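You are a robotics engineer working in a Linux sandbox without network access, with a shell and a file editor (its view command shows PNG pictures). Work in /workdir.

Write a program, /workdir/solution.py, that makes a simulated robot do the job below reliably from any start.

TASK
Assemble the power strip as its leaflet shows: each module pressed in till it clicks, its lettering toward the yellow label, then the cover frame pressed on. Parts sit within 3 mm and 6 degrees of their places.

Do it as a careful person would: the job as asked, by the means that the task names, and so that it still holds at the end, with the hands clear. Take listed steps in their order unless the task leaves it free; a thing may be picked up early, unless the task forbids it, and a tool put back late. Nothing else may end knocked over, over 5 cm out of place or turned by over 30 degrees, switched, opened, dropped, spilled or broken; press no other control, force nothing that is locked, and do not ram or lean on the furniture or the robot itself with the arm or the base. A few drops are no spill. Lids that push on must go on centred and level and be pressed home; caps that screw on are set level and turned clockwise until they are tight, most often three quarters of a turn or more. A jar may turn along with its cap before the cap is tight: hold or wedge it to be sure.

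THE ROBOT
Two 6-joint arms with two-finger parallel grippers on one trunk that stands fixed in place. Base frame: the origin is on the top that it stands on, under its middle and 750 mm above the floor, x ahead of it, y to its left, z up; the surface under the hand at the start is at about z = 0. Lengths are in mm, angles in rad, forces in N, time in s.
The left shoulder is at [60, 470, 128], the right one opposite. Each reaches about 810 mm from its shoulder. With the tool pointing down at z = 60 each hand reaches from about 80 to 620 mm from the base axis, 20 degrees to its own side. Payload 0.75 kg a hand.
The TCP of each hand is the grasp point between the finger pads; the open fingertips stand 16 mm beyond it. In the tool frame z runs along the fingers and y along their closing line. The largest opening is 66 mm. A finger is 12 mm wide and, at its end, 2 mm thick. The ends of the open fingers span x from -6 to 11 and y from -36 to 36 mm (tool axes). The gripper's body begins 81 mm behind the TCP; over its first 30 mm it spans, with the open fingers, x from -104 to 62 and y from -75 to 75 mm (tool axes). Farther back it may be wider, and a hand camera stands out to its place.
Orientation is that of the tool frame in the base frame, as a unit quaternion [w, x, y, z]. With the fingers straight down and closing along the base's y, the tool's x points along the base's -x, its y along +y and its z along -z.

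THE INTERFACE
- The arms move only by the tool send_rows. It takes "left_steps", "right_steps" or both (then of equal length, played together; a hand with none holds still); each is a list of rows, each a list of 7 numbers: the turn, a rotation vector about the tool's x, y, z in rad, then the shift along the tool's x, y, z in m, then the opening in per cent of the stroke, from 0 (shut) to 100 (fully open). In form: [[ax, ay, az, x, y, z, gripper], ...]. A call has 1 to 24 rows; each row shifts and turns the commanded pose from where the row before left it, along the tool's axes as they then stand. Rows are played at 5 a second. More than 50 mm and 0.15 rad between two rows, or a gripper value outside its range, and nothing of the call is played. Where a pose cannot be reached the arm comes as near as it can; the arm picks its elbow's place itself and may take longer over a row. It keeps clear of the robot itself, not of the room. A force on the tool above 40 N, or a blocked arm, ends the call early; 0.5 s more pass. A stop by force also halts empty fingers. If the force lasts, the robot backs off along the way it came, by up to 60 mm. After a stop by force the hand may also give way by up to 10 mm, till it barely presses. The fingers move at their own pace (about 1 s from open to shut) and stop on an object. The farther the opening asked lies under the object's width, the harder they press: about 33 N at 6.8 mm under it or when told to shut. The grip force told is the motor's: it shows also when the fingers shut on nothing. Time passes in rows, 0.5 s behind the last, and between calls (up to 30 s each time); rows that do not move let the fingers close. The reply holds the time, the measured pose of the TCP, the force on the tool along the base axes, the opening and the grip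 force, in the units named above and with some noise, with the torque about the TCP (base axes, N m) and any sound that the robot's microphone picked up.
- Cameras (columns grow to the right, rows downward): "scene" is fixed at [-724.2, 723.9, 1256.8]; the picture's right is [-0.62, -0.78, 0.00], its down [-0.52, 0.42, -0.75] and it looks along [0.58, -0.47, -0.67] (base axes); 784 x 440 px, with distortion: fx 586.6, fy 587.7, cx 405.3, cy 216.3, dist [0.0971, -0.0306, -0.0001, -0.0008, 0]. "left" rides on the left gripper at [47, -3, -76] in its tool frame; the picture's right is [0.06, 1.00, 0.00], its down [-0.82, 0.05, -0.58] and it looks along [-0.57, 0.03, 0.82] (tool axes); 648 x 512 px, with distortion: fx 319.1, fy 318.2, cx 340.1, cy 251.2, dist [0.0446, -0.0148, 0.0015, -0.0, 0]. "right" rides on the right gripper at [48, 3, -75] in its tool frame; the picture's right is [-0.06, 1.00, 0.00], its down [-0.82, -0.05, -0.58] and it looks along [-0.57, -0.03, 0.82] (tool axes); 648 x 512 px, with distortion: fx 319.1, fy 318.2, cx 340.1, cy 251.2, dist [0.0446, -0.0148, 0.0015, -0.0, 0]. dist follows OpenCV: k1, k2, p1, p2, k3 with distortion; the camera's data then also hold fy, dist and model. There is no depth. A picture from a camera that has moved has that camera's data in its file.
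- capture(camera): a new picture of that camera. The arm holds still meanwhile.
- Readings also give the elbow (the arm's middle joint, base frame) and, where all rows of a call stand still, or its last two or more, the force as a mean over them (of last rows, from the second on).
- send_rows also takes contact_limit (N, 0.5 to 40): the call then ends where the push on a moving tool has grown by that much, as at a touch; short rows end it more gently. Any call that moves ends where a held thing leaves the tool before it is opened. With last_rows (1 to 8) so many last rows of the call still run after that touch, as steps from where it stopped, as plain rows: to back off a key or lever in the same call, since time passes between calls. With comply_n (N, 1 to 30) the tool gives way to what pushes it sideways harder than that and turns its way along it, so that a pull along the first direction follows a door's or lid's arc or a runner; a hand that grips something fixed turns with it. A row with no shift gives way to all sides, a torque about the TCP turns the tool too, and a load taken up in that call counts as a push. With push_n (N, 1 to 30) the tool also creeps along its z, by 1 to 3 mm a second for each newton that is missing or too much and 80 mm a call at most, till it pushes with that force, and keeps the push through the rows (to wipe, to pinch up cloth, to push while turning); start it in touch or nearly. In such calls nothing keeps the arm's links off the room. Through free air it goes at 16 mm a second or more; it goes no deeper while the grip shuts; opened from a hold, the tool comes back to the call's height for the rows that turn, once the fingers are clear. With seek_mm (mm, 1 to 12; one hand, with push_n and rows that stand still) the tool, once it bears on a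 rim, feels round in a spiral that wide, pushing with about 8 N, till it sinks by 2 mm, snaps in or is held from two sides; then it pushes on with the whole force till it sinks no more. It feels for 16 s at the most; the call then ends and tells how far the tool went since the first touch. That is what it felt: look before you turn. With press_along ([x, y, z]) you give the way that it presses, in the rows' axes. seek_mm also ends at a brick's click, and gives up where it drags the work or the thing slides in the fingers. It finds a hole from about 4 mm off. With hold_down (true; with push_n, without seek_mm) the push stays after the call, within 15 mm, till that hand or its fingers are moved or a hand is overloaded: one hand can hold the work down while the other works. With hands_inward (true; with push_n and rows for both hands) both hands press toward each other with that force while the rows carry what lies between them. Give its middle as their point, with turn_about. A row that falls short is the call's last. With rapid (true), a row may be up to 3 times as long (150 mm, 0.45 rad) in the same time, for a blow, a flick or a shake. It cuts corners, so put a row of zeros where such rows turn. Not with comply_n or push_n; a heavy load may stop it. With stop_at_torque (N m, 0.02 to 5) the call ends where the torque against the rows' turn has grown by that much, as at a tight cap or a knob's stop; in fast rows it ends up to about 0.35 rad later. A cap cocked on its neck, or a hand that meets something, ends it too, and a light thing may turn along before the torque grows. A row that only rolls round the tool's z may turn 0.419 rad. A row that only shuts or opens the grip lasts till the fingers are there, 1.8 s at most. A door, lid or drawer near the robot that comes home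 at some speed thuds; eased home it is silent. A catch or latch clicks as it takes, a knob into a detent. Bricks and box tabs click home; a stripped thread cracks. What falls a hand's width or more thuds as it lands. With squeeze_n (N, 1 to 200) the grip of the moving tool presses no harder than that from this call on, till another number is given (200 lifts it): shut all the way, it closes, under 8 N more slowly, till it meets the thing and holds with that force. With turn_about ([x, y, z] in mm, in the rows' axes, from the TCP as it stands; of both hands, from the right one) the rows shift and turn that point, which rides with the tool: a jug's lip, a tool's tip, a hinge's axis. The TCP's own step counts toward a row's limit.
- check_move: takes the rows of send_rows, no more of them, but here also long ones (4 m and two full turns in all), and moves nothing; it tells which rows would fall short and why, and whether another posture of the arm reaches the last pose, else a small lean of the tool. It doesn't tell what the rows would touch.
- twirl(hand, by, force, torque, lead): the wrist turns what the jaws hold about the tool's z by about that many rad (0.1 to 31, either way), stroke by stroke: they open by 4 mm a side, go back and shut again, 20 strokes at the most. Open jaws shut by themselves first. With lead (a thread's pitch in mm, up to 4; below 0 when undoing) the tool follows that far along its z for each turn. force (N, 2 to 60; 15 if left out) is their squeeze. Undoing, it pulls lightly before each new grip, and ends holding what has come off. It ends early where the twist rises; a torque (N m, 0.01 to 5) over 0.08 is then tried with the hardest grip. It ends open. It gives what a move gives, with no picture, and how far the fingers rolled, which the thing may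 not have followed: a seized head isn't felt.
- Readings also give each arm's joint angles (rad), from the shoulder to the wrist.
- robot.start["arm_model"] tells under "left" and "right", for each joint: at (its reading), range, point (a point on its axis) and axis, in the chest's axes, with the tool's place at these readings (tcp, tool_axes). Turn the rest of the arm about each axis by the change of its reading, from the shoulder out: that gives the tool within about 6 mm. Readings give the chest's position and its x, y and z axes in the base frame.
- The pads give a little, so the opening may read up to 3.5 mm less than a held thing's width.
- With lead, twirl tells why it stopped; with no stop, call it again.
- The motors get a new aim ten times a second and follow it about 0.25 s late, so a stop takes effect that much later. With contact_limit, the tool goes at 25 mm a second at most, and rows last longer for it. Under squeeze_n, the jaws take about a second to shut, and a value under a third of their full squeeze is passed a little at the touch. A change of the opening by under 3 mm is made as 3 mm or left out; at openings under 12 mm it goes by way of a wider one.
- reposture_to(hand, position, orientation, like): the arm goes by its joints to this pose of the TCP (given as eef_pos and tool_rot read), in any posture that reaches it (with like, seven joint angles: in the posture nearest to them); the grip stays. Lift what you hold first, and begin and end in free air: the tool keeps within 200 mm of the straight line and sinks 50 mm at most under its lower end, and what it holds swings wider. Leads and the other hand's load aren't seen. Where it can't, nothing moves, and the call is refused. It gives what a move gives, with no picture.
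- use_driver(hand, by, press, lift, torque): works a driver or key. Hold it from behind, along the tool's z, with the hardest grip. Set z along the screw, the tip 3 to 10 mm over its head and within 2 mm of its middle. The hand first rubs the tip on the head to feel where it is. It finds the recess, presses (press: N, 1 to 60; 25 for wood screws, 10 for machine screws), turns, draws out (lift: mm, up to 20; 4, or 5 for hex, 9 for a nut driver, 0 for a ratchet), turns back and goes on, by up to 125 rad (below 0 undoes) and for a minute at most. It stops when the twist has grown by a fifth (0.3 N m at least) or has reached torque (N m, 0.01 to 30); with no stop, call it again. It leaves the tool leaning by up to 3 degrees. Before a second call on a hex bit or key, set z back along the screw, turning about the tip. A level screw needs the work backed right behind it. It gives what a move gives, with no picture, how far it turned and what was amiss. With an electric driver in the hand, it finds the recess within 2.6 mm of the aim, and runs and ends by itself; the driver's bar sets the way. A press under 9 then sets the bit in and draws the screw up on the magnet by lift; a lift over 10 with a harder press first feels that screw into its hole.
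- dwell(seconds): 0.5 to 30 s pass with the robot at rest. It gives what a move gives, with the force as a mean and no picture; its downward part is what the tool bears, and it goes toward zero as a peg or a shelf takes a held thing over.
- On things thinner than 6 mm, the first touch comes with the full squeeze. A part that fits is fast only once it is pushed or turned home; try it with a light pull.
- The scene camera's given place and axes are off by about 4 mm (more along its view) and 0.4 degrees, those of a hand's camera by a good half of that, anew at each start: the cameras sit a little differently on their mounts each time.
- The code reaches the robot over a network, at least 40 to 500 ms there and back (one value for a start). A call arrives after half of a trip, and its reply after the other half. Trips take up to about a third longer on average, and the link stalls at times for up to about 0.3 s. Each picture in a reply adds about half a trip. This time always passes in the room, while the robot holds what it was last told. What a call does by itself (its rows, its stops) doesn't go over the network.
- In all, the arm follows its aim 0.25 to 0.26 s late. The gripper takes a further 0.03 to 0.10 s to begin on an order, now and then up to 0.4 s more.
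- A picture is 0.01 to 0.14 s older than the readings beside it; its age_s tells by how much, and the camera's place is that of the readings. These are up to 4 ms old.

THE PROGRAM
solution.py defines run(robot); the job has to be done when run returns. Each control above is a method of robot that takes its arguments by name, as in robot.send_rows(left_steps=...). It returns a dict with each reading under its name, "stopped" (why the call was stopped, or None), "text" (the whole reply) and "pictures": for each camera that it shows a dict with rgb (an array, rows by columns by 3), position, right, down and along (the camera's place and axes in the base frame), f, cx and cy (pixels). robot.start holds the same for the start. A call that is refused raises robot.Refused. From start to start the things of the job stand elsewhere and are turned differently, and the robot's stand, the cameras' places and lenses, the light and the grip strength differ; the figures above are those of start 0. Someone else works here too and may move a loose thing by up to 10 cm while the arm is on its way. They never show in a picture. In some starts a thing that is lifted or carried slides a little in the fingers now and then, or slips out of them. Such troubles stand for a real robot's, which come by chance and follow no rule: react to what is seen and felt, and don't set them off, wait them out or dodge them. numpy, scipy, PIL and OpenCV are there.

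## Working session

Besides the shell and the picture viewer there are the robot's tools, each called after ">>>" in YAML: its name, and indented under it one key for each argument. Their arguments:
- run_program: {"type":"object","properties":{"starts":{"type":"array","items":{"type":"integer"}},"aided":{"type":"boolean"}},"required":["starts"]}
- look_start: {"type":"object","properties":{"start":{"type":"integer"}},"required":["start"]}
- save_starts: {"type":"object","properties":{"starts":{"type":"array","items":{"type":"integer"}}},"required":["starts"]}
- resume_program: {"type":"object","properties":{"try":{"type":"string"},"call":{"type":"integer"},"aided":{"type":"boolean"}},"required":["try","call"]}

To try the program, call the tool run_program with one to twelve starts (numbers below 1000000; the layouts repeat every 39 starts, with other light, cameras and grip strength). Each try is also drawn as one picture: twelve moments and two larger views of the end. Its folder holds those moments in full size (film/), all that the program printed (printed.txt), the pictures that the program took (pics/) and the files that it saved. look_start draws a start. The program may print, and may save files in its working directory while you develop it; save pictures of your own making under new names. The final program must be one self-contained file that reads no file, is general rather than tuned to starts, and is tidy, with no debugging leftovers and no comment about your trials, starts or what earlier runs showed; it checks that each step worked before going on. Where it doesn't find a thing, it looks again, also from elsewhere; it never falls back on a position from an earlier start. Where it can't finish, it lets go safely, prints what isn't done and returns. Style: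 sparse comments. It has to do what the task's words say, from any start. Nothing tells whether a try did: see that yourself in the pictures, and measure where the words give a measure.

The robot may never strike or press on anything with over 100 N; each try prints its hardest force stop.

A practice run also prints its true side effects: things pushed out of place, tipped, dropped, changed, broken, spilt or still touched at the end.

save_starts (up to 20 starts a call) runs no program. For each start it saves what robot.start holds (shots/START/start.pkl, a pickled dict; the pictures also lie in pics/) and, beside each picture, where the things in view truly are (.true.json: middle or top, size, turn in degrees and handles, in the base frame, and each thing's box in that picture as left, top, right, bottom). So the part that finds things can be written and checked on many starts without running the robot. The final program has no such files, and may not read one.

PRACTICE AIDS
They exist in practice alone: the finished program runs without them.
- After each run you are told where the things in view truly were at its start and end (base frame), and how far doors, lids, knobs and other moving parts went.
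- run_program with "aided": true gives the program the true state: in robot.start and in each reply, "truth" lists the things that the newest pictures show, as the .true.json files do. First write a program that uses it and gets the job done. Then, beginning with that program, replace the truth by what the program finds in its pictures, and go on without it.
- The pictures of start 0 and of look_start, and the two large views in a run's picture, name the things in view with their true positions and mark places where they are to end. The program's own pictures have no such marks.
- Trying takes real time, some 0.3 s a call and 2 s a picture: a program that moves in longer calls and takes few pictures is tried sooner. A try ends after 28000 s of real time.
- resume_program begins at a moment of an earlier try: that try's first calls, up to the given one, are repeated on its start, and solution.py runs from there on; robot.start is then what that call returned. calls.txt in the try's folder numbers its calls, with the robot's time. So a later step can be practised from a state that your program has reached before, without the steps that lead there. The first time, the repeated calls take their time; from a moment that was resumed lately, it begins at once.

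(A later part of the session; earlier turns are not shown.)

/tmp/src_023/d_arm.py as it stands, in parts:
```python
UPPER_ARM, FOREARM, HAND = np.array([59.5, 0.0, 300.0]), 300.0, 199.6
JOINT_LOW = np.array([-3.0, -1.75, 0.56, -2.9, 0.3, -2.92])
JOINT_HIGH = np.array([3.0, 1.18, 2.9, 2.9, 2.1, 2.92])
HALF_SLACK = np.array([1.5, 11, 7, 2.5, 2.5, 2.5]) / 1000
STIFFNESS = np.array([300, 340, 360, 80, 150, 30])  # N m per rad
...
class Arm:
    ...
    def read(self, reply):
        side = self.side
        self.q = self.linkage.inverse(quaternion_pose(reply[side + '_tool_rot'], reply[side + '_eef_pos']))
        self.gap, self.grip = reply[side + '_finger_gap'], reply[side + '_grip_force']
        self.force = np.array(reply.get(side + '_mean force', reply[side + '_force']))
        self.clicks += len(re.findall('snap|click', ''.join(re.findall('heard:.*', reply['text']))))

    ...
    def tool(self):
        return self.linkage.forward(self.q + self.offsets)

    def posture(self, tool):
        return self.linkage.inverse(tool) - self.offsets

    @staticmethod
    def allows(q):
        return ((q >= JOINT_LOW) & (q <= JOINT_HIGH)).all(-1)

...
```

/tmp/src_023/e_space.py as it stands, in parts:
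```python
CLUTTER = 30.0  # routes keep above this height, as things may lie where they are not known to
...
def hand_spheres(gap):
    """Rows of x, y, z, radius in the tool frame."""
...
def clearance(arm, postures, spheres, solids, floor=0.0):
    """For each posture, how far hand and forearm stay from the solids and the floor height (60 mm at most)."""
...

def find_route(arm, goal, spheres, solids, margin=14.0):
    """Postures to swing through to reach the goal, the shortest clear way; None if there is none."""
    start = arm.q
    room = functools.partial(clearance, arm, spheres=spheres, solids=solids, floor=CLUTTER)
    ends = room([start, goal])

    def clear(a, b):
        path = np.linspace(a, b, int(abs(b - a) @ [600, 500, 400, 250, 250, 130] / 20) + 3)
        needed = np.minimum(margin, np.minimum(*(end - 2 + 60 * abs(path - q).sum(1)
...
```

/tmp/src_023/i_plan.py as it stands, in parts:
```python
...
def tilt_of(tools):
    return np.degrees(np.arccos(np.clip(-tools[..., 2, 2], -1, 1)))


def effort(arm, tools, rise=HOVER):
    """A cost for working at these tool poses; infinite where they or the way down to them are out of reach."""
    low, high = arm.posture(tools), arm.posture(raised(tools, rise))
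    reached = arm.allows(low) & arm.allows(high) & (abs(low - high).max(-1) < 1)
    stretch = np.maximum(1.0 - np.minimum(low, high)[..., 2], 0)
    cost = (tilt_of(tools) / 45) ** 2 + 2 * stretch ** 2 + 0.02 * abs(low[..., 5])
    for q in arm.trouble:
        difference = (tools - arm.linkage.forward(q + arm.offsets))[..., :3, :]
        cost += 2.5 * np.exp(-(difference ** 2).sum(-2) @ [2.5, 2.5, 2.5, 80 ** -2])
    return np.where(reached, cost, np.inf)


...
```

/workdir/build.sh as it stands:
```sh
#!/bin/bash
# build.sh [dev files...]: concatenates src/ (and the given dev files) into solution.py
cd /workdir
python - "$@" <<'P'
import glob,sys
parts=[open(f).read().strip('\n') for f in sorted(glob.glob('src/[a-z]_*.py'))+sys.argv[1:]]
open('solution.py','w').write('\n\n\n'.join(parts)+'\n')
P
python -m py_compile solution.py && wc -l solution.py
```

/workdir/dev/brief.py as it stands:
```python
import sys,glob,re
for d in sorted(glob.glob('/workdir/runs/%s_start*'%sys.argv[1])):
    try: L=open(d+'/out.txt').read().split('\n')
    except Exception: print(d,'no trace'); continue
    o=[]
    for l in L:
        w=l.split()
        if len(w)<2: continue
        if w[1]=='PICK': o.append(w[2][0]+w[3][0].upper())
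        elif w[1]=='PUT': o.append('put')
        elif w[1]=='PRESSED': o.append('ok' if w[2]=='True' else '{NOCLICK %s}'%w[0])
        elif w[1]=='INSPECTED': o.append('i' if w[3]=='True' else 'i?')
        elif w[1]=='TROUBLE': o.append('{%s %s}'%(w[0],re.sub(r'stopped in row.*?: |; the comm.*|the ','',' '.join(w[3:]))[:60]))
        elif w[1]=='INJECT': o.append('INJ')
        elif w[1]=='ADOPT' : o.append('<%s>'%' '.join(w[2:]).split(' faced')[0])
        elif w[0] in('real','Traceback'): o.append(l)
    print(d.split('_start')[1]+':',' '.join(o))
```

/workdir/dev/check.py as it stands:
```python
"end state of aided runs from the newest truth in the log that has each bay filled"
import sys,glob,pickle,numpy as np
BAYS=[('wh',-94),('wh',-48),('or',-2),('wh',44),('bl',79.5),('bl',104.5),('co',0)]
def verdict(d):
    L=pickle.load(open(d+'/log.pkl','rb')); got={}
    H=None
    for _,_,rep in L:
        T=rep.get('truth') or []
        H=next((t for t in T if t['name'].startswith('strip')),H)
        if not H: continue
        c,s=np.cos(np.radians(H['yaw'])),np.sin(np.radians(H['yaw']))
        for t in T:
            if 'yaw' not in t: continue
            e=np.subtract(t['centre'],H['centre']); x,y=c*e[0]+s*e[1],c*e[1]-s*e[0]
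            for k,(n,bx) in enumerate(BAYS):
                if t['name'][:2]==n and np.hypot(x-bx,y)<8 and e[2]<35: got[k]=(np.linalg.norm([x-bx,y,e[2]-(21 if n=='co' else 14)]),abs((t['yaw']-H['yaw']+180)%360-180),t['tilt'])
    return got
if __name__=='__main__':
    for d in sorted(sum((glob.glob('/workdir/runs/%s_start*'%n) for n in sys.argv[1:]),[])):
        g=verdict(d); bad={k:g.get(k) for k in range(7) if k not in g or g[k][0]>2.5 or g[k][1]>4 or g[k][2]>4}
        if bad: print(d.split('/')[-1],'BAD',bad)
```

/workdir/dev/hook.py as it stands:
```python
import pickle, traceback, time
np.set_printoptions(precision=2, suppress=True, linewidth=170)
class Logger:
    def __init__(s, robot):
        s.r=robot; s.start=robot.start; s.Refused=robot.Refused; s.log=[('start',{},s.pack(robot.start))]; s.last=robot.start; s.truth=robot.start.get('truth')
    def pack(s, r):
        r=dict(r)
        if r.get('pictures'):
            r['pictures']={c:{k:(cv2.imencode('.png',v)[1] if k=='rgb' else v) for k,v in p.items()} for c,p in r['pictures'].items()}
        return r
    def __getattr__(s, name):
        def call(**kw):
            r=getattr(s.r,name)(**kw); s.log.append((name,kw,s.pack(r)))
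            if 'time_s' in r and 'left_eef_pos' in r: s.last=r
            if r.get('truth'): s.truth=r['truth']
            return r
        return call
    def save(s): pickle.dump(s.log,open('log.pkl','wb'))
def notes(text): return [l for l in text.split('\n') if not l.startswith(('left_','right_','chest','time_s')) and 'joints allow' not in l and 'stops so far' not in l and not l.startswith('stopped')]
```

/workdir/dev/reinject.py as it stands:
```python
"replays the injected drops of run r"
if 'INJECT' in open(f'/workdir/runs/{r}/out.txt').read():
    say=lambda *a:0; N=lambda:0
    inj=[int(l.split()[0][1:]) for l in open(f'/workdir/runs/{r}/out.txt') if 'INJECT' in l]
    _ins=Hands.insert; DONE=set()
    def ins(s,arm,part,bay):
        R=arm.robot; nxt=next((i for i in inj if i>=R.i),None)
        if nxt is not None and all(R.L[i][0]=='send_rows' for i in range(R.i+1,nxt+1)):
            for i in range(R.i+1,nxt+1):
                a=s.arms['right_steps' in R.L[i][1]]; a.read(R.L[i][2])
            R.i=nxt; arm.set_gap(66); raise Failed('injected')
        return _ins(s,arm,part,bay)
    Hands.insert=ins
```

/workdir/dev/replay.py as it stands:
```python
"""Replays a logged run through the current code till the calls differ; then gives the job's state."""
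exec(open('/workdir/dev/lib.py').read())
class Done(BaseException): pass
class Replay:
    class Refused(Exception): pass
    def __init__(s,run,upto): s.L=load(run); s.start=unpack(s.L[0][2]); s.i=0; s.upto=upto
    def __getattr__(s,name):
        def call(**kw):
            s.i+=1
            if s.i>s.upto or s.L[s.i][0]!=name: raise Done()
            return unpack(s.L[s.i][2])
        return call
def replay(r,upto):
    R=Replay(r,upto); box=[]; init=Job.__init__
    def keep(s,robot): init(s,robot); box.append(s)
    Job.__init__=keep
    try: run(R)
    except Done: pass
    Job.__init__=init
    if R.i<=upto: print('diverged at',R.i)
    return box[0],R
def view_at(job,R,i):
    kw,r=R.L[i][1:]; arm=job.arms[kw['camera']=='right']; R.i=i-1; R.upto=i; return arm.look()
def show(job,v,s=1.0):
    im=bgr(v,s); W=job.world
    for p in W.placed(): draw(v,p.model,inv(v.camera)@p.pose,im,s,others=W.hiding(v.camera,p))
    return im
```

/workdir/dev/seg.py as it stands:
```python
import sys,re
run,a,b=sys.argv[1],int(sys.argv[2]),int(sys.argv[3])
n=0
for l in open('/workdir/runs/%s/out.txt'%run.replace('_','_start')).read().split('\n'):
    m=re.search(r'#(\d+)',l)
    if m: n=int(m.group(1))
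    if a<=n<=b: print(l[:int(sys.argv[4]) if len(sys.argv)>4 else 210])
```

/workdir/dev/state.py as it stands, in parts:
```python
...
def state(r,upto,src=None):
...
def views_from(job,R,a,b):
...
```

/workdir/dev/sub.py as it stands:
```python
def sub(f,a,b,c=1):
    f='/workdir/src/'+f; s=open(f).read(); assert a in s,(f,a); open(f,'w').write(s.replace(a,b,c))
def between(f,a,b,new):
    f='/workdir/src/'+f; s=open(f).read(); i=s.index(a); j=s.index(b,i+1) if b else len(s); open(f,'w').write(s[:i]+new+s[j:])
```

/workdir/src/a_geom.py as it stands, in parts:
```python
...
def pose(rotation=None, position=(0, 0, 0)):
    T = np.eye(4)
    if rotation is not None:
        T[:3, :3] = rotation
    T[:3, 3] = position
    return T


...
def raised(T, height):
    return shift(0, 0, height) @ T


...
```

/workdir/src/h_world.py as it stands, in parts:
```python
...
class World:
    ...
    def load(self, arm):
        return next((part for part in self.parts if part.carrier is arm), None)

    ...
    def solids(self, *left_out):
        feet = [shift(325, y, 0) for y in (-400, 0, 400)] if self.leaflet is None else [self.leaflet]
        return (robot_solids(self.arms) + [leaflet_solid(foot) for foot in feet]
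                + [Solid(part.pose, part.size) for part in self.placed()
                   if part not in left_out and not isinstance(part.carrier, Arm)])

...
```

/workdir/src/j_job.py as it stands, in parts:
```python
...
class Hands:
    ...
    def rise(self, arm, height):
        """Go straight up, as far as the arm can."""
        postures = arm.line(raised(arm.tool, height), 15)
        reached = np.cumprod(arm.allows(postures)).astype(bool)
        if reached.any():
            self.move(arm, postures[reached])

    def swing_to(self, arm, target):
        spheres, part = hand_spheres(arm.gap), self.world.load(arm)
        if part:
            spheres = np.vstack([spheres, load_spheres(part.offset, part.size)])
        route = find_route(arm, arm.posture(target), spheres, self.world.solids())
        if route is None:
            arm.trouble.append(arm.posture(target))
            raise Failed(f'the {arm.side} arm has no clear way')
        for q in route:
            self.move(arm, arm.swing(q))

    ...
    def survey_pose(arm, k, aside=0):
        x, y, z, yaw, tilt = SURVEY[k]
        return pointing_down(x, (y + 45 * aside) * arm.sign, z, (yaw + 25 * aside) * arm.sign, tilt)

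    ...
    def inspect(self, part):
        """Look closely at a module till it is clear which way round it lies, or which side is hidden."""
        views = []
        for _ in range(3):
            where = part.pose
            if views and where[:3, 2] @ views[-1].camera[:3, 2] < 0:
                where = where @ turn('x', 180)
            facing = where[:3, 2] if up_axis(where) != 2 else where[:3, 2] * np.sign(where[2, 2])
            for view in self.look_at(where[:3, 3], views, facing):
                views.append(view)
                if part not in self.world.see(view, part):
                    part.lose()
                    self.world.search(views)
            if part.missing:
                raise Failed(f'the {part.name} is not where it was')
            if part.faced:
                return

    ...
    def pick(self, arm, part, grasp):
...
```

>>> run_program:
  starts: [2,4,9,11,15,17,25,29]
  aided: true

```text
start 2: the program ran to its end; ended at 2374 s after 886 calls; force stops 0; side effects: none; picture: runs/023_start2/film.png
truly, at the start (base frame, mm): strip housing middle [108.0, -3.0, 15.0], turned 82.0 degrees; white socket module middle [198.0, -34.0, 13.0], turned 97.0 degrees; white socket module middle [274.0, -119.0, 13.0], turned 146.0 degrees; orange charger module middle [445.0, -364.0, 13.0], turned 29.0 degrees; white socket module middle [198.0, 172.0, 13.0], turned 109.0 degrees; blue data module middle [132.0, -337.0, 11.0], turned -175.0 degrees; blue data module middle [240.0, 104.0, 11.0], turned -106.0 degrees; cover frame middle [377.0, -24.0, 6.0], turned -94.0 degrees; power strip leaflet middle [529.0, 100.0, 133.0], turned -90.0 degrees; tea towel middle [446.0, 465.0, 3.0], its own corners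 [[320.0, 565.0, 1.0], [319.0, 559.0, 3.0], [327.0, 560.0, 4.0], [330.0, 563.0, 7.0]], 26% lying open
truly, at the end (base frame, mm): strip housing middle [108.0, -3.0, 15.0], turned 82.0 degrees; white socket module middle [94.0, -96.0, 29.0], turned 82.0 degrees; white socket module middle [101.0, -51.0, 29.0], turned 82.0 degrees; orange charger module middle [107.0, -5.0, 29.0], turned 82.0 degrees; white socket module middle [114.0, 41.0, 29.0], turned 82.0 degrees; blue data module middle [122.0, 100.0, 29.0], turned 82.0 degrees; blue data module middle [119.0, 76.0, 29.0], turned 82.0 degrees; cover frame middle [170.0, -59.0, 27.0], turned 55.0 degrees; tea towel middle [446.0, 465.0, 3.0], its own corners [[320.0, 565.0, 1.0], [319.0, 559.0, 3.0], [327.0, 560.0, 4.0], [330.0, 563.0, 7.0]], 26% lying open
Gave up: the cover is not to be found. Not done: the cover frame.

start 4: the program ran to its end; ended at 991 s after 538 calls; force stops 0; side effects: none; picture: runs/023_start4/film.png
truly, at the start (base frame, mm): strip housing middle [253.0, -29.0, 15.0], turned -81.0 degrees; white socket module middle [119.0, -109.0, 13.0], turned -75.0 degrees; white socket module middle [159.0, -277.0, 13.0], turned -21.0 degrees; orange charger module middle [314.0, -206.0, 13.0], turned 19.0 degrees; white socket module middle [114.0, 0.0, 13.0], turned -60.0 degrees; blue data module middle [376.0, -331.0, 11.0], turned -148.0 degrees; blue data module middle [317.0, 180.0, 11.0], turned 60.0 degrees; cover frame middle [363.0, -14.0, 6.0], turned -88.0 degrees; power strip leaflet middle [529.0, 100.0, 133.0], turned -90.0 degrees
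truly, at the end (base frame, mm): strip housing middle [253.0, -29.0, 15.0], turned -81.0 degrees; white socket module middle [237.0, 63.0, 29.0], turned -81.0 degrees; white socket module middle [245.0, 18.0, 29.0], turned -81.0 degrees; orange charger module middle [252.0, -27.0, 29.0], turned -81.0 degrees; white socket module middle [260.0, -73.0, 29.0], turned -81.0 degrees; blue data module middle [265.0, -108.0, 29.0], turned -81.0 degrees; blue data module middle [269.0, -133.0, 29.0], turned -81.0 degrees; cover frame middle [253.0, -29.0, 36.0], turned -81.0 degrees; tea towel middle [446.0, 465.0, 3.0], its own corners [[320.0, 565.0, 1.0], [319.0, 559.0, 3.0], [327.0, 560.0, 4.0], [330.0, 563.0, 7.0]], 26% lying open
The power strip is assembled.

start 9: the program ran to its end; ended at 1184 s after 578 calls; force stops 1, the hardest at 43 N; side effects: none; picture: runs/023_start9/film.png
truly, at the start (base frame, mm): strip housing middle [176.0, -21.0, 15.0], turned -84.0 degrees; white socket module middle [79.0, -166.0, 13.0], turned -115.0 degrees; white socket module middle [163.0, -220.0, 13.0], turned 36.0 degrees; orange charger module middle [273.0, -229.0, 13.0], turned -41.0 degrees; white socket module middle [161.0, 231.0, 13.0], turned 138.0 degrees; blue data module middle [100.0, -330.0, 11.0], turned -62.0 degrees; blue data module middle [56.0, 83.0, 11.0], turned 37.0 degrees; cover frame middle [269.0, 123.0, 6.0], turned -93.0 degrees; power strip leaflet middle [431.0, 103.0, 133.0], turned -87.0 degrees; tea towel middle [346.0, 515.0, 3.0], its own corners [[220.0, 615.0, 1.0], [219.0, 609.0, 3.0], [227.0, 610.0, 4.0], [230.0, 613.0, 7.0]], 26% lying open; used paper cup middle [669.0, -186.0, 46.0], turned -90.0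 degrees; pinched used paper cup middle [679.0, -307.0, 46.0], turned -90.0 degrees
truly, at the end (base frame, mm): strip housing middle [176.0, -21.0, 15.0], turned -84.0 degrees; white socket module middle [180.0, -65.0, 29.0], turned -84.0 degrees; white socket module middle [166.0, 72.0, 29.0], turned -84.0 degrees; orange charger module middle [175.0, -19.0, 29.0], turned -84.0 degrees; white socket module middle [171.0, 26.0, 29.0], turned -84.0 degrees; blue data module middle [183.0, -101.0, 29.0], turned -84.0 degrees; blue data module middle [186.0, -125.0, 29.0], turned -84.0 degrees; cover frame middle [110.0, -62.0, 6.0], turned -79.0 degrees; tea towel middle [346.0, 515.0, 3.0], its own corners [[220.0, 615.0, 1.0], [219.0, 609.0, 3.0], [227.0, 610.0, 4.0], [230.0, 613.0, 7.0]], 26% lying open; power strip leaflet middle [431.0, 103.0, 133.0], turned -87.0 degrees
Gave up: no hand can take the cover. Not done: the cover frame.

start 11: the program ran to its end; ended at 1208 s after 611 calls; force stops 3, the hardest at 42 N; side effects: none; picture: runs/023_start11/film.png
truly, at the start (base frame, mm): strip housing middle [163.0, -233.0, 15.0], turned 170.0 degrees; white socket module middle [192.0, 143.0, 13.0], turned 130.0 degrees; white socket module middle [266.0, -344.0, 13.0], turned -104.0 degrees; orange charger module middle [130.0, -45.0, 13.0], turned 4.0 degrees; white socket module middle [290.0, 276.0, 13.0], turned -134.0 degrees; blue data module middle [450.0, -275.0, 11.0], turned -180.0 degrees; blue data module middle [355.0, 191.0, 11.0], turned 105.0 degrees; cover frame middle [280.0, 5.0, 6.0], turned -89.0 degrees; power strip leaflet middle [529.0, 76.0, 133.0], turned -87.0 degrees
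truly, at the end (base frame, mm): strip housing middle [163.0, -233.0, 15.0], turned 170.0 degrees; white socket module middle [210.0, -242.0, 29.0], turned 170.0 degrees; white socket module middle [255.0, -250.0, 29.0], turned 169.0 degrees; orange charger module middle [165.0, -233.0, 29.0], turned 170.0 degrees; white socket module middle [119.0, -225.0, 29.0], turned 170.0 degrees; blue data module middle [60.0, -214.0, 29.0], turned 170.0 degrees; blue data module middle [85.0, -218.0, 29.0], turned 170.0 degrees; cover frame middle [162.0, -233.0, 36.0], turned 170.0 degrees; tea towel middle [446.0, 465.0, 3.0], its own corners [[319.0, 565.0, 1.0], [319.0, 559.0, 3.0], [327.0, 560.0, 4.0], [330.0, 563.0, 7.0]], 26% lying open
Gave up: the cover lies in its place but does not click. Not done: the cover frame.

start 15: the program ran to its end; ended at 921 s after 520 calls; force stops 0; side effects: none; picture: runs/023_start15/film.png
truly, at the start (base frame, mm): strip housing middle [190.0, -165.0, 15.0], turned -75.0 degrees; white socket module middle [222.0, 86.0, 13.0], turned 12.0 degrees; white socket module middle [222.0, -437.0, 13.0], turned -142.0 degrees; orange charger module middle [364.0, -295.0, 13.0], turned -149.0 degrees; white socket module middle [153.0, 126.0, 13.0], turned -105.0 degrees; blue data module middle [33.0, -86.0, 11.0], turned 118.0 degrees; blue data module middle [214.0, 165.0, 11.0], turned -6.0 degrees; cover frame middle [334.0, -78.0, 6.0], turned -91.0 degrees; power strip leaflet middle [483.0, 42.0, 133.0], turned -89.0 degrees
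truly, at the end (base frame, mm): strip housing middle [190.0, -165.0, 15.0], turned -75.0 degrees; white socket module middle [166.0, -75.0, 29.0], turned -75.0 degrees; white socket module middle [178.0, -119.0, 29.0], turned -75.0 degrees; orange charger module middle [189.0, -164.0, 30.0], turned -75.0 degrees; white socket module middle [201.0, -208.0, 29.0], turned -75.0 degrees; blue data module middle [210.0, -242.0, 29.0], turned -75.0 degrees; blue data module middle [217.0, -266.0, 30.0], turned -75.0 degrees; cover frame middle [190.0, -165.0, 36.0], turned -75.0 degrees; tea towel middle [396.0, 415.0, 3.0], its own corners [[269.0, 515.0, 1.0], [269.0, 509.0, 3.0], [277.0, 510.0, 4.0], [280.0, 513.0, 7.0]], 26% lying open
The power strip is assembled.

start 17: the program ran to its end; ended at 832 s after 390 calls; force stops 0; side effects: none; picture: runs/023_start17/film.png
truly, at the start (base frame, mm): strip housing middle [154.0, 55.0, 15.0], turned -114.0 degrees; white socket module middle [248.0, 248.0, 13.0], turned 60.0 degrees; white socket module middle [361.0, -190.0, 13.0], turned 114.0 degrees; orange charger module middle [445.0, -199.0, 13.0], turned 81.0 degrees; white socket module middle [311.0, 322.0, 13.0], turned -109.0 degrees; blue data module middle [190.0, -123.0, 11.0], turned 156.0 degrees; blue data module middle [324.0, 231.0, 11.0], turned 135.0 degrees; cover frame middle [342.0, -1.0, 6.0], turned -83.0 degrees; power strip leaflet middle [522.0, 90.0, 133.0], turned -91.0 degrees; tea towel middle [446.0, 465.0, 3.0], its own corners [[320.0, 565.0, 1.0], [319.0, 559.0, 3.0], [327.0, 560.0, 4.0], [330.0, 563.0, 7.0]], 26% lying open; used paper cup middle [766.0, -126.0, 46.0], turned -111.0 degrees
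truly, at the end (base frame, mm): strip housing middle [154.0, 55.0, 15.0], turned -114.0 degrees; white socket module middle [173.0, 98.0, 29.0], turned -114.0 degrees; white socket module middle [136.0, 15.0, 29.0], turned -114.0 degrees; orange charger module middle [155.0, 57.0, 29.0], turned -114.0 degrees; white socket module middle [192.0, 140.0, 29.0], turned -114.0 degrees; blue data module middle [121.0, -18.0, 38.0], turned -114.0 degrees; blue data module middle [324.0, 231.0, 11.0], turned 135.0 degrees; cover frame middle [342.0, -1.0, 6.0], turned -83.0 degrees; tea towel middle [446.0, 465.0, 3.0], its own corners [[320.0, 565.0, 1.0], [319.0, 559.0, 3.0], [327.0, 560.0, 4.0], [330.0, 563.0, 7.0]], 26% lying open; power strip leaflet middle [522.0, 90.0, 133.0], turned -90.0 degrees
Gave up: the right arm has no clear way. Not done: the blue module of bay 5, the blue module of bay 6, the cover frame.
The hands are not clear: the right arm has no clear way.

start 25: the program ran to its end; ended at 1049 s after 578 calls; force stops 0; side effects: none; picture: runs/023_start25/film.png
truly, at the start (base frame, mm): strip housing middle [229.0, 10.0, 15.0], turned -91.0 degrees; white socket module middle [194.0, 254.0, 13.0], turned -61.0 degrees; white socket module middle [467.0, -120.0, 13.0], turned 8.0 degrees; orange charger module middle [21.0, -95.0, 13.0], turned 79.0 degrees; white socket module middle [298.0, 184.0, 13.0], turned 73.0 degrees; blue data module middle [355.0, -267.0, 11.0], turned -41.0 degrees; blue data module middle [137.0, 59.0, 11.0], turned -99.0 degrees; cover frame middle [315.0, 6.0, 6.0], turned -93.0 degrees; power strip leaflet middle [479.0, 150.0, 133.0], turned -90.0 degrees; used paper cup middle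 [716.0, -76.0, 46.0], turned -111.0 degrees; used paper cup middle [719.0, -186.0, 46.0], turned -90.0 degrees; tea towel middle [396.0, 515.0, 3.0], its own corners [[270.0, 615.0, 1.0], [269.0, 609.0, 3.0], [277.0, 610.0, 4.0], [280.0, 613.0, 7.0]], 26% lying open
truly, at the end (base frame, mm): strip housing middle [229.0, 10.0, 15.0], turned -91.0 degrees; white socket module middle [231.0, 104.0, 29.0], turned -91.0 degrees; white socket module middle [229.0, -34.0, 29.0], turned -91.0 degrees; orange charger module middle [229.0, 12.0, 29.0], turned -91.0 degrees; white socket module middle [230.0, 58.0, 29.0], turned -91.0 degrees; blue data module middle [228.0, -95.0, 29.0], turned -91.0 degrees; blue data module middle [228.0, -70.0, 29.0], turned -91.0 degrees; cover frame middle [229.0, 10.0, 36.0], turned -91.0 degrees; tea towel middle [396.0, 515.0, 3.0], its own corners [[270.0, 615.0, 1.0], [269.0, 609.0, 3.0], [277.0, 610.0, 4.0], [280.0, 613.0, 7.0]], 26% lying open; power strip leaflet middle [479.0, 150.0, 133.0], turned -90.0 degrees
The power strip is assembled.

start 29: the program ran to its end; ended at 943 s after 514 calls; force stops 1, the hardest at 40 N; side effects: none; picture: runs/023_start29/film.png
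truly, at the start (base frame, mm): strip housing middle [198.0, 19.0, 15.0], turned 177.0 degrees; white socket module middle [131.0, 142.0, 13.0], turned -6.0 degrees; white socket module middle [158.0, -191.0, 13.0], turned 126.0 degrees; orange charger module middle [350.0, -401.0, 13.0], turned 57.0 degrees; white socket module middle [204.0, -79.0, 13.0], turned -10.0 degrees; blue data module middle [347.0, -289.0, 11.0], turned 131.0 degrees; blue data module middle [277.0, 120.0, 11.0], turned -140.0 degrees; cover frame middle [370.0, -80.0, 6.0], turned -90.0 degrees; power strip leaflet middle [525.0, 45.0, 133.0], turned -88.0 degrees; tea towel middle [446.0, 415.0, 3.0], its own corners [[320.0, 515.0, 1.0], [319.0, 509.0, 3.0], [327.0, 510.0, 4.0], [330.0, 513.0, 7.0]], 26% lying open; used paper cup middle [769.0, -286.0, 46.0], turned -90.0 degrees; used paper cup middle [766.0, -176.0, 46.0], turned -111.0 degrees; pinched used paper cup middle [779.0, -407.0, 46.0], turned -90.0 degrees
truly, at the end (base frame, mm): strip housing middle [198.0, 19.0, 15.0], turned 177.0 degrees; white socket module middle [292.0, 14.0, 29.0], turned 177.0 degrees; white socket module middle [246.0, 16.0, 29.0], turned 177.0 degrees; orange charger module middle [200.0, 18.0, 29.0], turned 177.0 degrees; white socket module middle [155.0, 21.0, 29.0], turned 177.0 degrees; blue data module middle [119.0, 22.0, 29.0], turned 177.0 degrees; blue data module middle [94.0, 24.0, 29.0], turned 177.0 degrees; cover frame middle [198.0, 19.0, 36.0], turned 177.0 degrees; tea towel middle [446.0, 415.0, 3.0], its own corners [[320.0, 515.0, 1.0], [319.0, 509.0, 3.0], [327.0, 510.0, 4.0], [330.0, 513.0, 7.0]], 26% lying open
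The power strip is assembled.
```

```bash
cd /workdir; python dev/check.py 023; python dev/brief.py 023 | sed 's/INJ {#\([0-9]*\) injected}/INJ\1/g; s/ lean \([0-9]*\) up \([0-9]\)/ \1°u\2/g; s/white module/w/g; s/blue module/b/g; s/is not to be found/NF/g; s/is not where it was/gone/g' | cut -c1-1300
```

```text
023_start11 BAD {6: (np.float64(0.9999999999999999), 0.0, 180)}
023_start17 BAD {4: (np.float64(9.032203879652391), 0.0, 1), 5: None, 6: None}
023_start2 BAD {6: None}
023_start9 BAD {6: None}
11: wR INJ42 <white [ 271. -255. 45.] 1°u2> wR ok wR INJ99 <white [ 153. -239. 43.] 1°u2> wR ok wL put wR ok oR {#206 orange module gone} <orange [ 60. -111. 13.] 0°u2> i oR INJ229 <orange [ 196. -361. 13.] 0°u2> oR ok i bL put bR INJ316 <blue [ 254. -187. 10.] 0°u0> i bR put bR ok bR put bR INJ419 <blue [ 24. -69. 13.] 0°u2> bR ok cR INJ507 <cover [ 155. -145. 6.] 0°u2> cR {NOCLICK #559} {NOCLICK #582} {NOCLICK #604} {#607 cover lies in its place but does not click} real 1063 cpu 235
15: wL INJ41 <white [165. -88. 43.] 2°u2> wR ok wR INJ99 <white [ 212. -204. 38.] 27°u2> wR put wR ok wR {#167 w gone} <white [245. 97. 13.] 0°u2> wR INJ186 <white [169. -90. 54.] 1°u2> wR ok oR INJ245 <orange [ 220. -253. 45.] 15°u2> oR ok bR put bR INJ322 <blue [ 219. -249. 46.] 3°u2> bR ok bL put bR INJ400 <blue [ 73. -116. 10.] 0°u0> i bR ok cR INJ470 <cover [ 169. -203. 43.] 19°u2> cR ok real 924 cpu 214
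17: wL INJ41 <white [144. -18. 43.] 0°u2> wL ok wL INJ103 <white [164. 86. 45.] 3°u2> wL ok wR INJ165 <white [146. 60. 43.] 33°u2> {#172 no hand can take w} <white [149. 61. 40.] 32°u2> {#178 no hand can take w} <white [153. 63. 32.] 15°u2> i wR ok oR {#239 right arm held thing left tool} <orange [ 447. -204. 13.] 0°u2> oR {#259 right arm held thing left tool} <orange [ 400. -147. 13.] 0°u2> oR {#279 right arm held thing left tool} <orange [261. 38. 13.] 0°u2> oL ok <blue [ 277. -147. 10.] 0°u0> i bR {#373 right arm has no clear way} {#374 right arm has no clear way} {#375 right arm has no clear way} {#376 right arm has no clear way} {#377 right arm has no clear way} {#378 right arm has no clear way} {#379 right arm has no clear way} {#380 right arm has no clear way} {#381 right arm has no clear way} {#382 right arm has no clear way} {#383 right arm has no clear way} {#384 right arm has no clear way} {#385 right arm has no clear way} {#386 right arm has no clear way} {#387 right arm has no clear way} {#388 right arm has no clear way} {#389 right arm has no clear way} {#390 right arm has no clear way} real 835 cpu 199
2: wR INJ41 <white [136. 20. 43.] 2°u2> wR ok wR INJ98 <white [91. 2. 45.] 0°u2> wR ok wL INJ155 <white [121. 97. 42.] 3°u2> wL ok oR {#205 orange module gone} <orange [ 414. -412. 21.] 0°u0> <orange [ 408. -418. 13.] 0°u2> i oR INJ227 <orange [230. -61. 13.] 0°u2> i? oL put {#260 left arm fell short} <housing [108. -2. 15.] 0°u2> put i oL put oL ok bR put bL INJ376 <blue [ 149. -116. 8.] 15°u2> i? bR {#399 b gone} <blue [ 148. -118. 18.] 8°u2> i? bL put <blue [ 148. -116. 10.] 0°u0> i bL ok bL put bL INJ520 <blue [170. -9. 10.] 0°u0> i bL put bL ok cR INJ606 {#644 cover NF} {#677 cover NF} <cover [136. -81. 25.] 30°u1> {#712 no hand can take cover} {#747 cover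 NF} {#780 cover NF} {#815 cover NF} {#850 cover NF} {#883 cover NF} real 1900 cpu 777
25: wL INJ41 <white [239. 119. 44.] 3°u2> wL ok wL {#99 left arm held thing left tool} <white [248. 20. 44.] 2°u2> wR ok wR ok oR INJ201 <orange [229. 8. 45.] 39°u2> {#209 no hand can take orange module} <orange [229. 10. 46.] 35°u2> oR ok bR put bR INJ290 <blue [170. 11. 10.] 0°u0> i bL put bR ok bL put bR put bR INJ420 <blue [ 85. -87. 10.] 0°u0> bR put bR ok cR INJ527 <cover [210. -20. 48.] 0°u2> cR ok real 1036 cpu 246
29: wL INJ42 <white [245. 16. 38.] 23°u2> wL put wL ok wR INJ120 <white [99. 8. 46.] 1°u2> wR ok wR INJ183 <white [249. 21. 56.] 2°u2> wL ok oR INJ242 <orange [159. 39. 55.] 0°u2> oL ok i i bR put bR INJ329 <blue [199. 15. 55.] 1°u2> bL ok bL put bL INJ408 <blue [185. 24. 54.] 1°u2> bL ok cR INJ464 <cover [234. 34. 48.] 1°u2> cL ok real 965 cpu 233
4: wL INJ41 <white [149. -18. 13.] 0°u2> i? wL ok i? wR ok i? wR put i wR put wR INJ225 <white [168. -6. 13.] 0°u2> wR ok oR INJ291 <orange [253. -31. 45.] 25°u0> oR put oL put oL ok i bR put bR ok bR ok cR INJ488 <cover [245. -73. 46.] 1°u2> cL ok real 1022 cpu 247
9: wL {#32 w gone} wR INJ51 <white [173. -50. 46.] 1°u2> wL {#70 fingers missed w} wR {#75 w gone} <white [182. -59. 37.] 24°u2> wR {NOCLICK #130} ok wL INJ159 ok wR INJ205 <white [ 79. -28. 13.] 0°u2> i? wR put i wR put wR ok oR INJ325 <orange [179. -27. 44.] 40°u2> oR ok bR put bR ok bL put bR put bR ok cR INJ517 <cover [112. -63. 6.] 0°u2> {#526 no hand can take cover} <cover [113. -65. 6.] 0°u2> {#533 no hand can take cover} <cover [112. -63. 6.] 0°u2> {#539 no hand can take cover} <cover [112. -62. 6.] 0°u2> {#547 no hand can take cover} <cover [112. -62. 6.] 0°u2> {#554 no hand can take cover} <cover [112. -63. 6.] 0°u2> {#560 no hand can take cover} <cover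 [111. -62. 6.] 0°u2> {#568 no hand can take cover} <cover [111. -62. 6.] 0°u2> {#575 no hand can take cover} real 1109 cpu 304
```

```bash
cd /workdir; python dev/seg.py 023_17 330 378 200; cat > dev/t52.py <<'E'
exec(open('/workdir/dev/state.py').read())
job,R=state('023_start17',373); W=job.world
for a in job.arms:
    print(a.side,a.q,a.tool[:3,3],a.gap,tilt_of(a.tool),a.allows(a.q))
    sp=hand_spheres(a.gap)
    print(' room',clearance(a,a.q,sp,W.solids(),CLUTTER),[ (i,clearance(a,a.q,sp,[s],-99)[0].round(1).item()) for i,s in enumerate(W.solids()) if clearance(a,a.q,sp,[s],-99)[0]<40])
    g=a.posture(job.survey_pose(a,-1)); print(' goal',g,clearance(a,g,sp,W.solids(),CLUTTER), find_route(a,g,sp,W.solids()))
    for h in (20,40,100,180): q=a.posture(raised(a.tool,h)); print('  up',h,q,a.allows(q),clearance(a,q,sp,W.solids(),CLUTTER))
for p in W.parts: print(p.kind,p.pose[:3,3])
E
OMP_NUM_THREADS=1 python dev/t52.py
```

```text
   #330 see h0.69
   #330 ADOPT blue [ 277. -147.   10.] lean 0 up 0 faced False ['0.91'] ('bl', 276, -147, 11, 160, 90)
   #330 search 1 missing []
   #333 see c0.82 b0.73
   #337 see h0.73 c0.87 b0.86
#337 INSPECTED blue True
#337 PICK blue right [ 278. -150.   10.] tilt 45.0 faced True
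   #340 see h0.64 b0.92
   #342 see h0.71 b0.90
   #348 hold True [-0.1  0.   0.3 -2.4 -0.  -3.8] gap 40.8 rel [-66.1 -71.4 -66.1 134.6 193.9  41.1] ('bl', 275, -147, 58, 36, 90)
#348 INSERT blue 4 tilt 45.0
   #351 hold True [-0.1 -0.1 -0.1 -0.1 -0.   0.1] gap 40.8 rel [ 0.4  0.4 -0.2 79.7  2.1 60.8] ('bl', 124, -22, 72, -115, 1)
   #351 see h0.79
   #354 hold True [ 0.1 -0.  -0.1  0.1  0.   0.1] gap 40.8 rel [ 0.1  0.4 -0.2 77.8 -0.2 43.4] ('bl', 122, -17, 55, -115, 1)
   #354 see h0.85
   #358 hold True [-0.1  0.   0.1  0.  -0.   0. ] gap 40.8 rel [-0.9  0.8 -0.2 78.5 -0.7 28.1] ('bl', 121, -17, 40, -115, 0)
   #358 see h0.83
   #360 hold True [-0.  -0.1 -0.1 -0.1 -0.  -0.1] gap 40.8 rel [-0.9  0.5 -0.1 79.2 -1.  42.2] ('bl', 120, -17, 54, -115, 0)
   #360 see h0.85
   #364 hold True [-0.2 -0.2  0.2  0.5 -0.1  0.7] gap 40.8 rel [-0.5  0.1  0.4 79.2 -0.8 26.8] ('bl', 121, -18, 38, -114, 1)
   #364 see h0.80
   #367 hold True [ 0.1  0.2 -0.1 -0.6  0.1 -0.8] gap 40.8 rel [-0.3  0.3 -0.  78.6 -0.  42.4] ('bl', 121, -17, 55, -115, 1)
   #367 see h0.85
   #371 hold True [ 0.2 -0.9 -0.3 -0.2  0.1 -0.5] gap 40.8 rel [-0.2 -0.7  0.  78.9 -0.7 24.7] ('bl', 121, -18, 38, -114, 1)
   #371 see h0.80
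   #372 lodged True [0.  0.  0.  0.  0.  8.5]
#373 TROUBLE Failed the right arm has no clear way
   #373 lodged True [0.  0.  0.  0.  0.  8.5]
#374 TROUBLE Failed the right arm has no clear way
   #374 lodged True [0.  0.  0.  0.  0.  8.5]
#375 TROUBLE Failed the right arm has no clear way
   #375 lodged True [0.  0.  0.  0.  0.  8.5]
#376 TROUBLE Failed the right arm has no clear way
   #376 lodged True [0.  0.  0.  0.  0.  8.5]
#377 TROUBLE Failed the right arm has no clear way
   #377 lodged True [0.  0.  0.  0.  0.  8.5]
#378 TROUBLE Failed the right arm has no clear way
   #378 lodged True [0.  0.  0.  0.  0.  8.5]
left [-0.48 -0.5   1.95 -0.27  2.01 -0.53] [176.79 363.21 270.13] 66.0 20.199125706666123 True
 room [39.09] [(0, 39.1), (1, 39.1), (2, 39.1), (3, 39.1), (4, 39.1), (5, 39.1), (6, 39.1), (7, 39.1), (8, 39.1), (9, 39.1), (10, 39.1), (11, 39.1), (12, 39.1), (13, 39.1), (14, 39.1), (15, 39.1)]
 goal [-0.5  -0.48  1.93 -0.26  2.01 -0.55] [42.93] [array([-0.5 , -0.48,  1.93, -0.26,  2.01, -0.55])]
  up 20 [-0.48 -0.49  1.87 -0.28  2.07 -0.54] True [39.09]
  up 40 [-0.48 -0.47  1.79 -0.29  2.13 -0.56] False [39.09]
  up 100 [-0.48 -0.4   1.53 -0.32  2.33 -0.61] False [39.09]
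  up 180 [-0.48 -0.24  1.06 -0.43  2.61 -0.75] False [39.09]
right [ 1.58  0.13  2.25 -1.5   0.29 -1.19] [113.62 -35.55  54.68] 55.6 45.083384072616916 False
 room [6.07] [(0, 17.5), (1, 17.2), (2, 28.4), (8, 11.5), (13, 18.7), (14, 6.1)]
 goal [ 0.52 -0.47  1.91  0.24  1.98  0.65] [42.84] None
  up 20 [ 1.58  0.08  2.23 -1.28  0.3  -1.43] True [12.79]
  up 40 [ 1.58  0.03  2.21 -1.07  0.33 -1.64] True [31.85]
  up 100 [ 1.58 -0.08  2.11 -0.67  0.46 -2.08] True [52.46]
  up 180 [ 1.58 -0.17  1.92 -0.43  0.69 -2.36] True [60.]
housing [153.99  54.49  15.  ]
cover [344.86  -4.94   6.  ]
white [193.18 139.93  29.  ]
white [174.    98.12  29.  ]
orange [154.82  56.31  29.  ]
white [135.64  14.5   29.  ]
blue [120.84 -17.77  37.5 ]
blue [329.21 226.13  10.5 ]
```

```bash
cd /workdir; python - <<'E'
import pickle
s=pickle.load(open('/workdir/shots/0/start.pkl','rb')); print(s['arm_model']['left']['range'], s['arm_model']['left']['at'])
E
python dev/seg.py 023_2 250 300 220 | head -30; grep -h "fell short\|out of reach" runs/02[0-3]_start*/out.txt | grep -v TROUBLE | cut -c1-330 | head; python dev/seg.py 023_9 60 160 170 | grep -v bear
```

```text
[[-3.05433, 3.05433], [-1.81514, 1.22173], [0.0, 0.0], [0.03491, 3.10669], [-3.05433, 3.05433], [-1.8326, 2.19911], [-3.05433, 3.05433]] [1.12626, 0.85329, 0.0, 0.24993, 0.00017, 2.05425, 1.12068]
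   #255 hold True [-0.1  0.   0.   0.4 -0.2 -1.5] gap 40.9 rel [ 136.7  117.     1.   -40.9 -131.1   45.8] ('or', 231, -62, 60, -107, 180)
#255 PUT orange [170. 220.  21.] tilt 45.0
   #259 hold True [ 0.8  0.3  0.1  0.4 -1.7 -0.2] gap 40.9 rel [ 72.2 -63.7 -62.8 225.2 -29.   51.7] ('or', 167, 216, 64, 74, 92)
   #260 l fell short ["left hand out of reach, approached as far as the arm can: row 1 (row 1: the arm would meet the robot's body; short by 10.0 mm and 0.017 rad)"] F [-0.1 -2.8  2.4] z 82.2
#260 TROUBLE Failed the left arm fell short
#262 FIND housing
   #266 see c0.72 b0.74
   #266 search 1 missing ['housing']
   #269 see c0.72 b0.74
   #269 see 
   #269 ADOPT housing [108.  -2.  15.] lean 0 up 2 faced True ['0.78', '0.60'] ('st', 108, -3, 15, 82, 0)
   #269 search 2 missing []
#269 PUT orange [190. 320.  21.] tilt 46.0
   #273 hold True [-0.4 -0.   0.2 -0.4 -3.7  2.2] gap 40.9 rel [ 85.5  29.5  30.9 330.6 -37.8  44.3] ('or', 191, 320, 58, -9, 89)
   #283 see o0.89
#283 INSPECTED orange True
#283 PICK orange left [189. 319.  21.] tilt 45.0 faced True
   #287 see o0.87
   #289 see o0.83
   #295 hold True [ 0.   0.1  0.  -0.8  0.7  0.9] gap 40.9 rel [ 40.8  83.  -40.6 328.5 -35.1  57. ] ('or', 188, 319, 71, 72, 90)
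#295 PUT orange [250. 360.  13.] tilt 45.0
   #298 hold True [-0.  -0.1 -0.1  0.   0.   0.2] gap 40.9 rel [ -0.   -0.2  68.3 377.3 -87.   39.5] ('or', 246, 359, 54, 150, 1)
   #191 l fell short ["left hand out of reach, approached as far as the arm can: row 2 (row 2: the arm would meet the robot's body; short by 4.0 mm and 0.0 rad)"] F [0.4 0.5 2.4] z 53.4
   #260 l fell short ["left hand out of reach, approached as far as the arm can: row 1 (row 1: the arm would meet the robot's body; short by 10.0 mm and 0.017 rad)"] F [-0.1 -2.8  2.4] z 82.2
   #63 see h0.90 w0.85 o0.79 b0.79
   #65 see h0.88 w0.84 o0.78 b0.79
#70 TROUBLE Failed the fingers missed the white module
   #71 lodged False [  0.1  -0.5   3.6 123.5  -7.8  14.9]
#71 PICK white right [173. -51.  44.] tilt 1.0 faced True
   #75 see h0.81 o0.76 b0.76
#75 TROUBLE Failed the white module is not where it was
#75 FIND white
   #81 see h0.74 o0.87 b0.67
   #81 see h0.82 c0.87 w0.85 o0.80
   #81 ADOPT white [182. -59.  37.] lean 24 up 2 faced True ['0.82', '0.94'] ('wh', 180, -60, 36, -85, 27)
   #81 search 2 missing []
   #81 lodged False [  1.7  25.7  -1.  132.6   0.6   8.8]
#81 PICK white right [182. -59.  38.] tilt 26.0 faced True
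   #84 see h0.89 c0.70 w0.95 w0.77
   #86 see h0.85 w0.89
   #92 hold True [-0.4 -0.5  0.1 -0.3  0.1 -0.7] gap 40.7 rel [ 0.2 26.5 -0.8 36.5  1.6 73.4] ('wh', 181, -58, 88, -85, 26)
#92 INSERT white 0 tilt 1.0
   #94 hold True [-0.  -0.3  0.1  0.2  0.   0. ] gap 40.7 rel [ -0.   -0.5  -0.1 -91.5   0.5  60.6] ('wh', 166, 69, 75, -84, 0)
   #94 see h0.91 c0.78 w0.75 b0.73
   #97 hold True [-0.1 -0.1 -0.   0.   0.   0. ] gap 40.7 rel [  0.2  -0.6  -0.  -94.7   1.1  39. ] ('wh', 167, 73, 53, -84, 0)
   #97 see h0.91 c0.72 w0.83 b0.70
   #101 hold True [ 0.   0.2  0.  -0.  -0.   0.1] gap 40.7 rel [  0.3   0.2   0.3 -94.   -0.1  25.8] ('wh', 166, 72, 40, -84, 0)
   #101 see h0.86 c0.71 w0.83
   #104 hold True [-0.  -0.1 -0.   0.  -0.  -0.1] gap 40.7 rel [  0.2   0.5   0.1 -96.   -0.1  43.4] ('wh', 166, 74, 58, -84, 1)
   #104 see h0.91 c0.74 w0.78 b0.74
   #108 hold True [ 0.1  0.3  0.1 -0.1  0.   0.1] gap 40.7 rel [  0.    0.   -0.2 -94.1   0.1  24.4] ('wh', 166, 72, 39, -84, 0)
   #108 see h0.82 c0.70 w0.82
   #110 lodged True [0.  0.  0.  0.  0.  8.5]
   #113 see c0.78 w0.81 w0.82 b0.89
   #113 lodged True [-0.2  0.3 -0.2  3.1 -0.1 10.2]
   #129 r stopped in row 3 (right hand): the force on the tool passed its limit at 43 N (the reading [] F [-1.69 -0.41 39.71] z 64.1
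#130 PRESSED False
   #134 see h0.86 c0.75 w0.87
   #134 lodged True [-2.   5.7  0.   1.1  0.9  4.1]
   #144 l None ['heard: snap'] F [ 0.19 -0.56 21.26] z 58.7
#145 PRESSED True
#145 PICK white left [198. 293.  13.] tilt 25.0 faced True
   #148 see c0.75 w0.94
   #150 see c0.68 w0.93
   #156 hold True [-0.2  0.1  0.1 -0.1  0.6  1. ] gap 40.7 rel [   0.3    0.4 -134.8 -308.9   55.6   48.1] ('wh', 200, 292, 62, 141, 0)
#158 INJECT DROP
#159 TROUBLE Failed injected
```

```bash
cd /workdir; cat > /tmp/e15.py <<'E'
exec(open('/workdir/dev/sub.py').read())
between('d_arm.py',"JOINT_LOW =","HALF_SLACK",'''JOINT_LIMITS = np.array([[-3.04, -1.8, 0.3, -3.04, 0.1, -3.04], [3.04, 1.21, 3.1, 3.04, 2.19, 3.04]])
PLANNING_LIMITS = np.array([[-3.0, -1.75, 0.56, -2.9, 0.3, -2.92], [3.0, 1.18, 2.9, 2.9, 2.1, 2.92]])
''')
sub('d_arm.py',"""    def allows(q):
        return ((q >= JOINT_LOW) & (q <= JOINT_HIGH)).all(-1)""","""    def allows(q, limits=PLANNING_LIMITS):
        return ((q >= limits[0]) & (q <= limits[1])).all(-1)""")
sub('j_job.py',"np.cumprod(arm.allows(postures))","np.cumprod(arm.allows(postures, JOINT_LIMITS))")
sub('i_plan.py',"""    stretch = np.maximum(1.0 - np.minimum(low, high)[..., 2], 0)
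    cost = (tilt_of(tools) / 45) ** 2 + 2 * stretch ** 2 + 0.02 * abs(low[..., 5])
""","""    straightness = np.maximum([1.0, 0.7] - np.minimum(low, high)[..., [2, 4]], 0)
    cost = (tilt_of(tools) / 45) ** 2 + straightness ** 2 @ [2, 5] + 0.02 * abs(low[..., 5])
""")
sub('j_job.py',"""        route = find_route(arm, arm.posture(target), spheres, self.world.solids())
        if route is None:
""","""        route_with = functools.partial(find_route, arm, arm.posture(target), spheres, self.world.solids())
        route = route_with(14) or route_with(4)
        if route is None:
""")
sub('e_space.py',"solids, margin=14.0):","solids, margin):")
E
python /tmp/e15.py; grep -n "JOINT_LOW\|JOINT_HIGH" src/* dev/{trace,hook,inject,lib,replay}.py
for n in 018 019 020 021 022 023; do echo $n $(cat runs/${n}_start*/out.txt | grep -c " PICK ") $(cat runs/${n}_start*/out.txt | grep "TROUBLE" | grep -c "held thing left"); done
python - <<'E'
import glob
for f in sorted(glob.glob('/workdir/runs/01[5-9]_start*/out.txt')+glob.glob('/workdir/runs/02*_start*/out.txt')):
    L=open(f).read().split('\n'); last=None
    for i,l in enumerate(L):
        w=l.split()
        if len(w)>2 and w[1] in('PICK','PUT','INSERT'): last=w[:3]
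        if 'held thing left' in l and 'TROUBLE' not in l: print(f.split('/')[-2],last,w[0],' '.join(w[2:6]),'z',w[-1])
E
```

```text
018 81 0
019 116 0
020 116 4
021 103 0
022 124 2
023 137 4
015_start0 ['#40', 'INSERT', 'white'] #41 {} stopped in row z 93.1
015_start2 ['#155', 'PICK', 'orange'] #166 {} stopped in row z 83.3
016_start5 ['#178', 'INSERT', 'orange'] #179 stopped in row 7 z 133.6
020_start27 ['#136', 'PICK', 'orange'] #146 stopped in row 5 z 84.1
020_start27 ['#165', 'INSERT', 'orange'] #167 stopped in row 22 z 115.6
020_start29 ['#312', 'PICK', 'cover'] #323 stopped in row 6 z 65.0
020_start32 ['#301', 'INSERT', 'cover'] #302 stopped in row 5 z 98.3
022_start22 ['#475', 'INSERT', 'orange'] #476 stopped in row 21 z 96.9
022_start8 ['#356', 'INSERT', 'blue'] #357 stopped in row 14 z 140.3
023_start17 ['#226', 'PICK', 'orange'] #239 stopped in row 3 z 118.9
023_start17 ['#257', 'INSERT', 'orange'] #259 stopped in row 7 z 118.3
023_start17 ['#277', 'INSERT', 'orange'] #279 stopped in row 16 z 103.7
023_start25 ['#87', 'PICK', 'white'] #99 stopped in row 23 z 92.6
```

```bash
cd /workdir; ./build.sh dev/hook.py dev/trace.py; rm -rf /tmp/src_024; cp -r src /tmp/src_024
df -h /workdir | tail -1; du -sh runs
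```

```text
1969 solution.py
/dev/vda        252G  7.5G   74G  10% /
5.9G	runs
```

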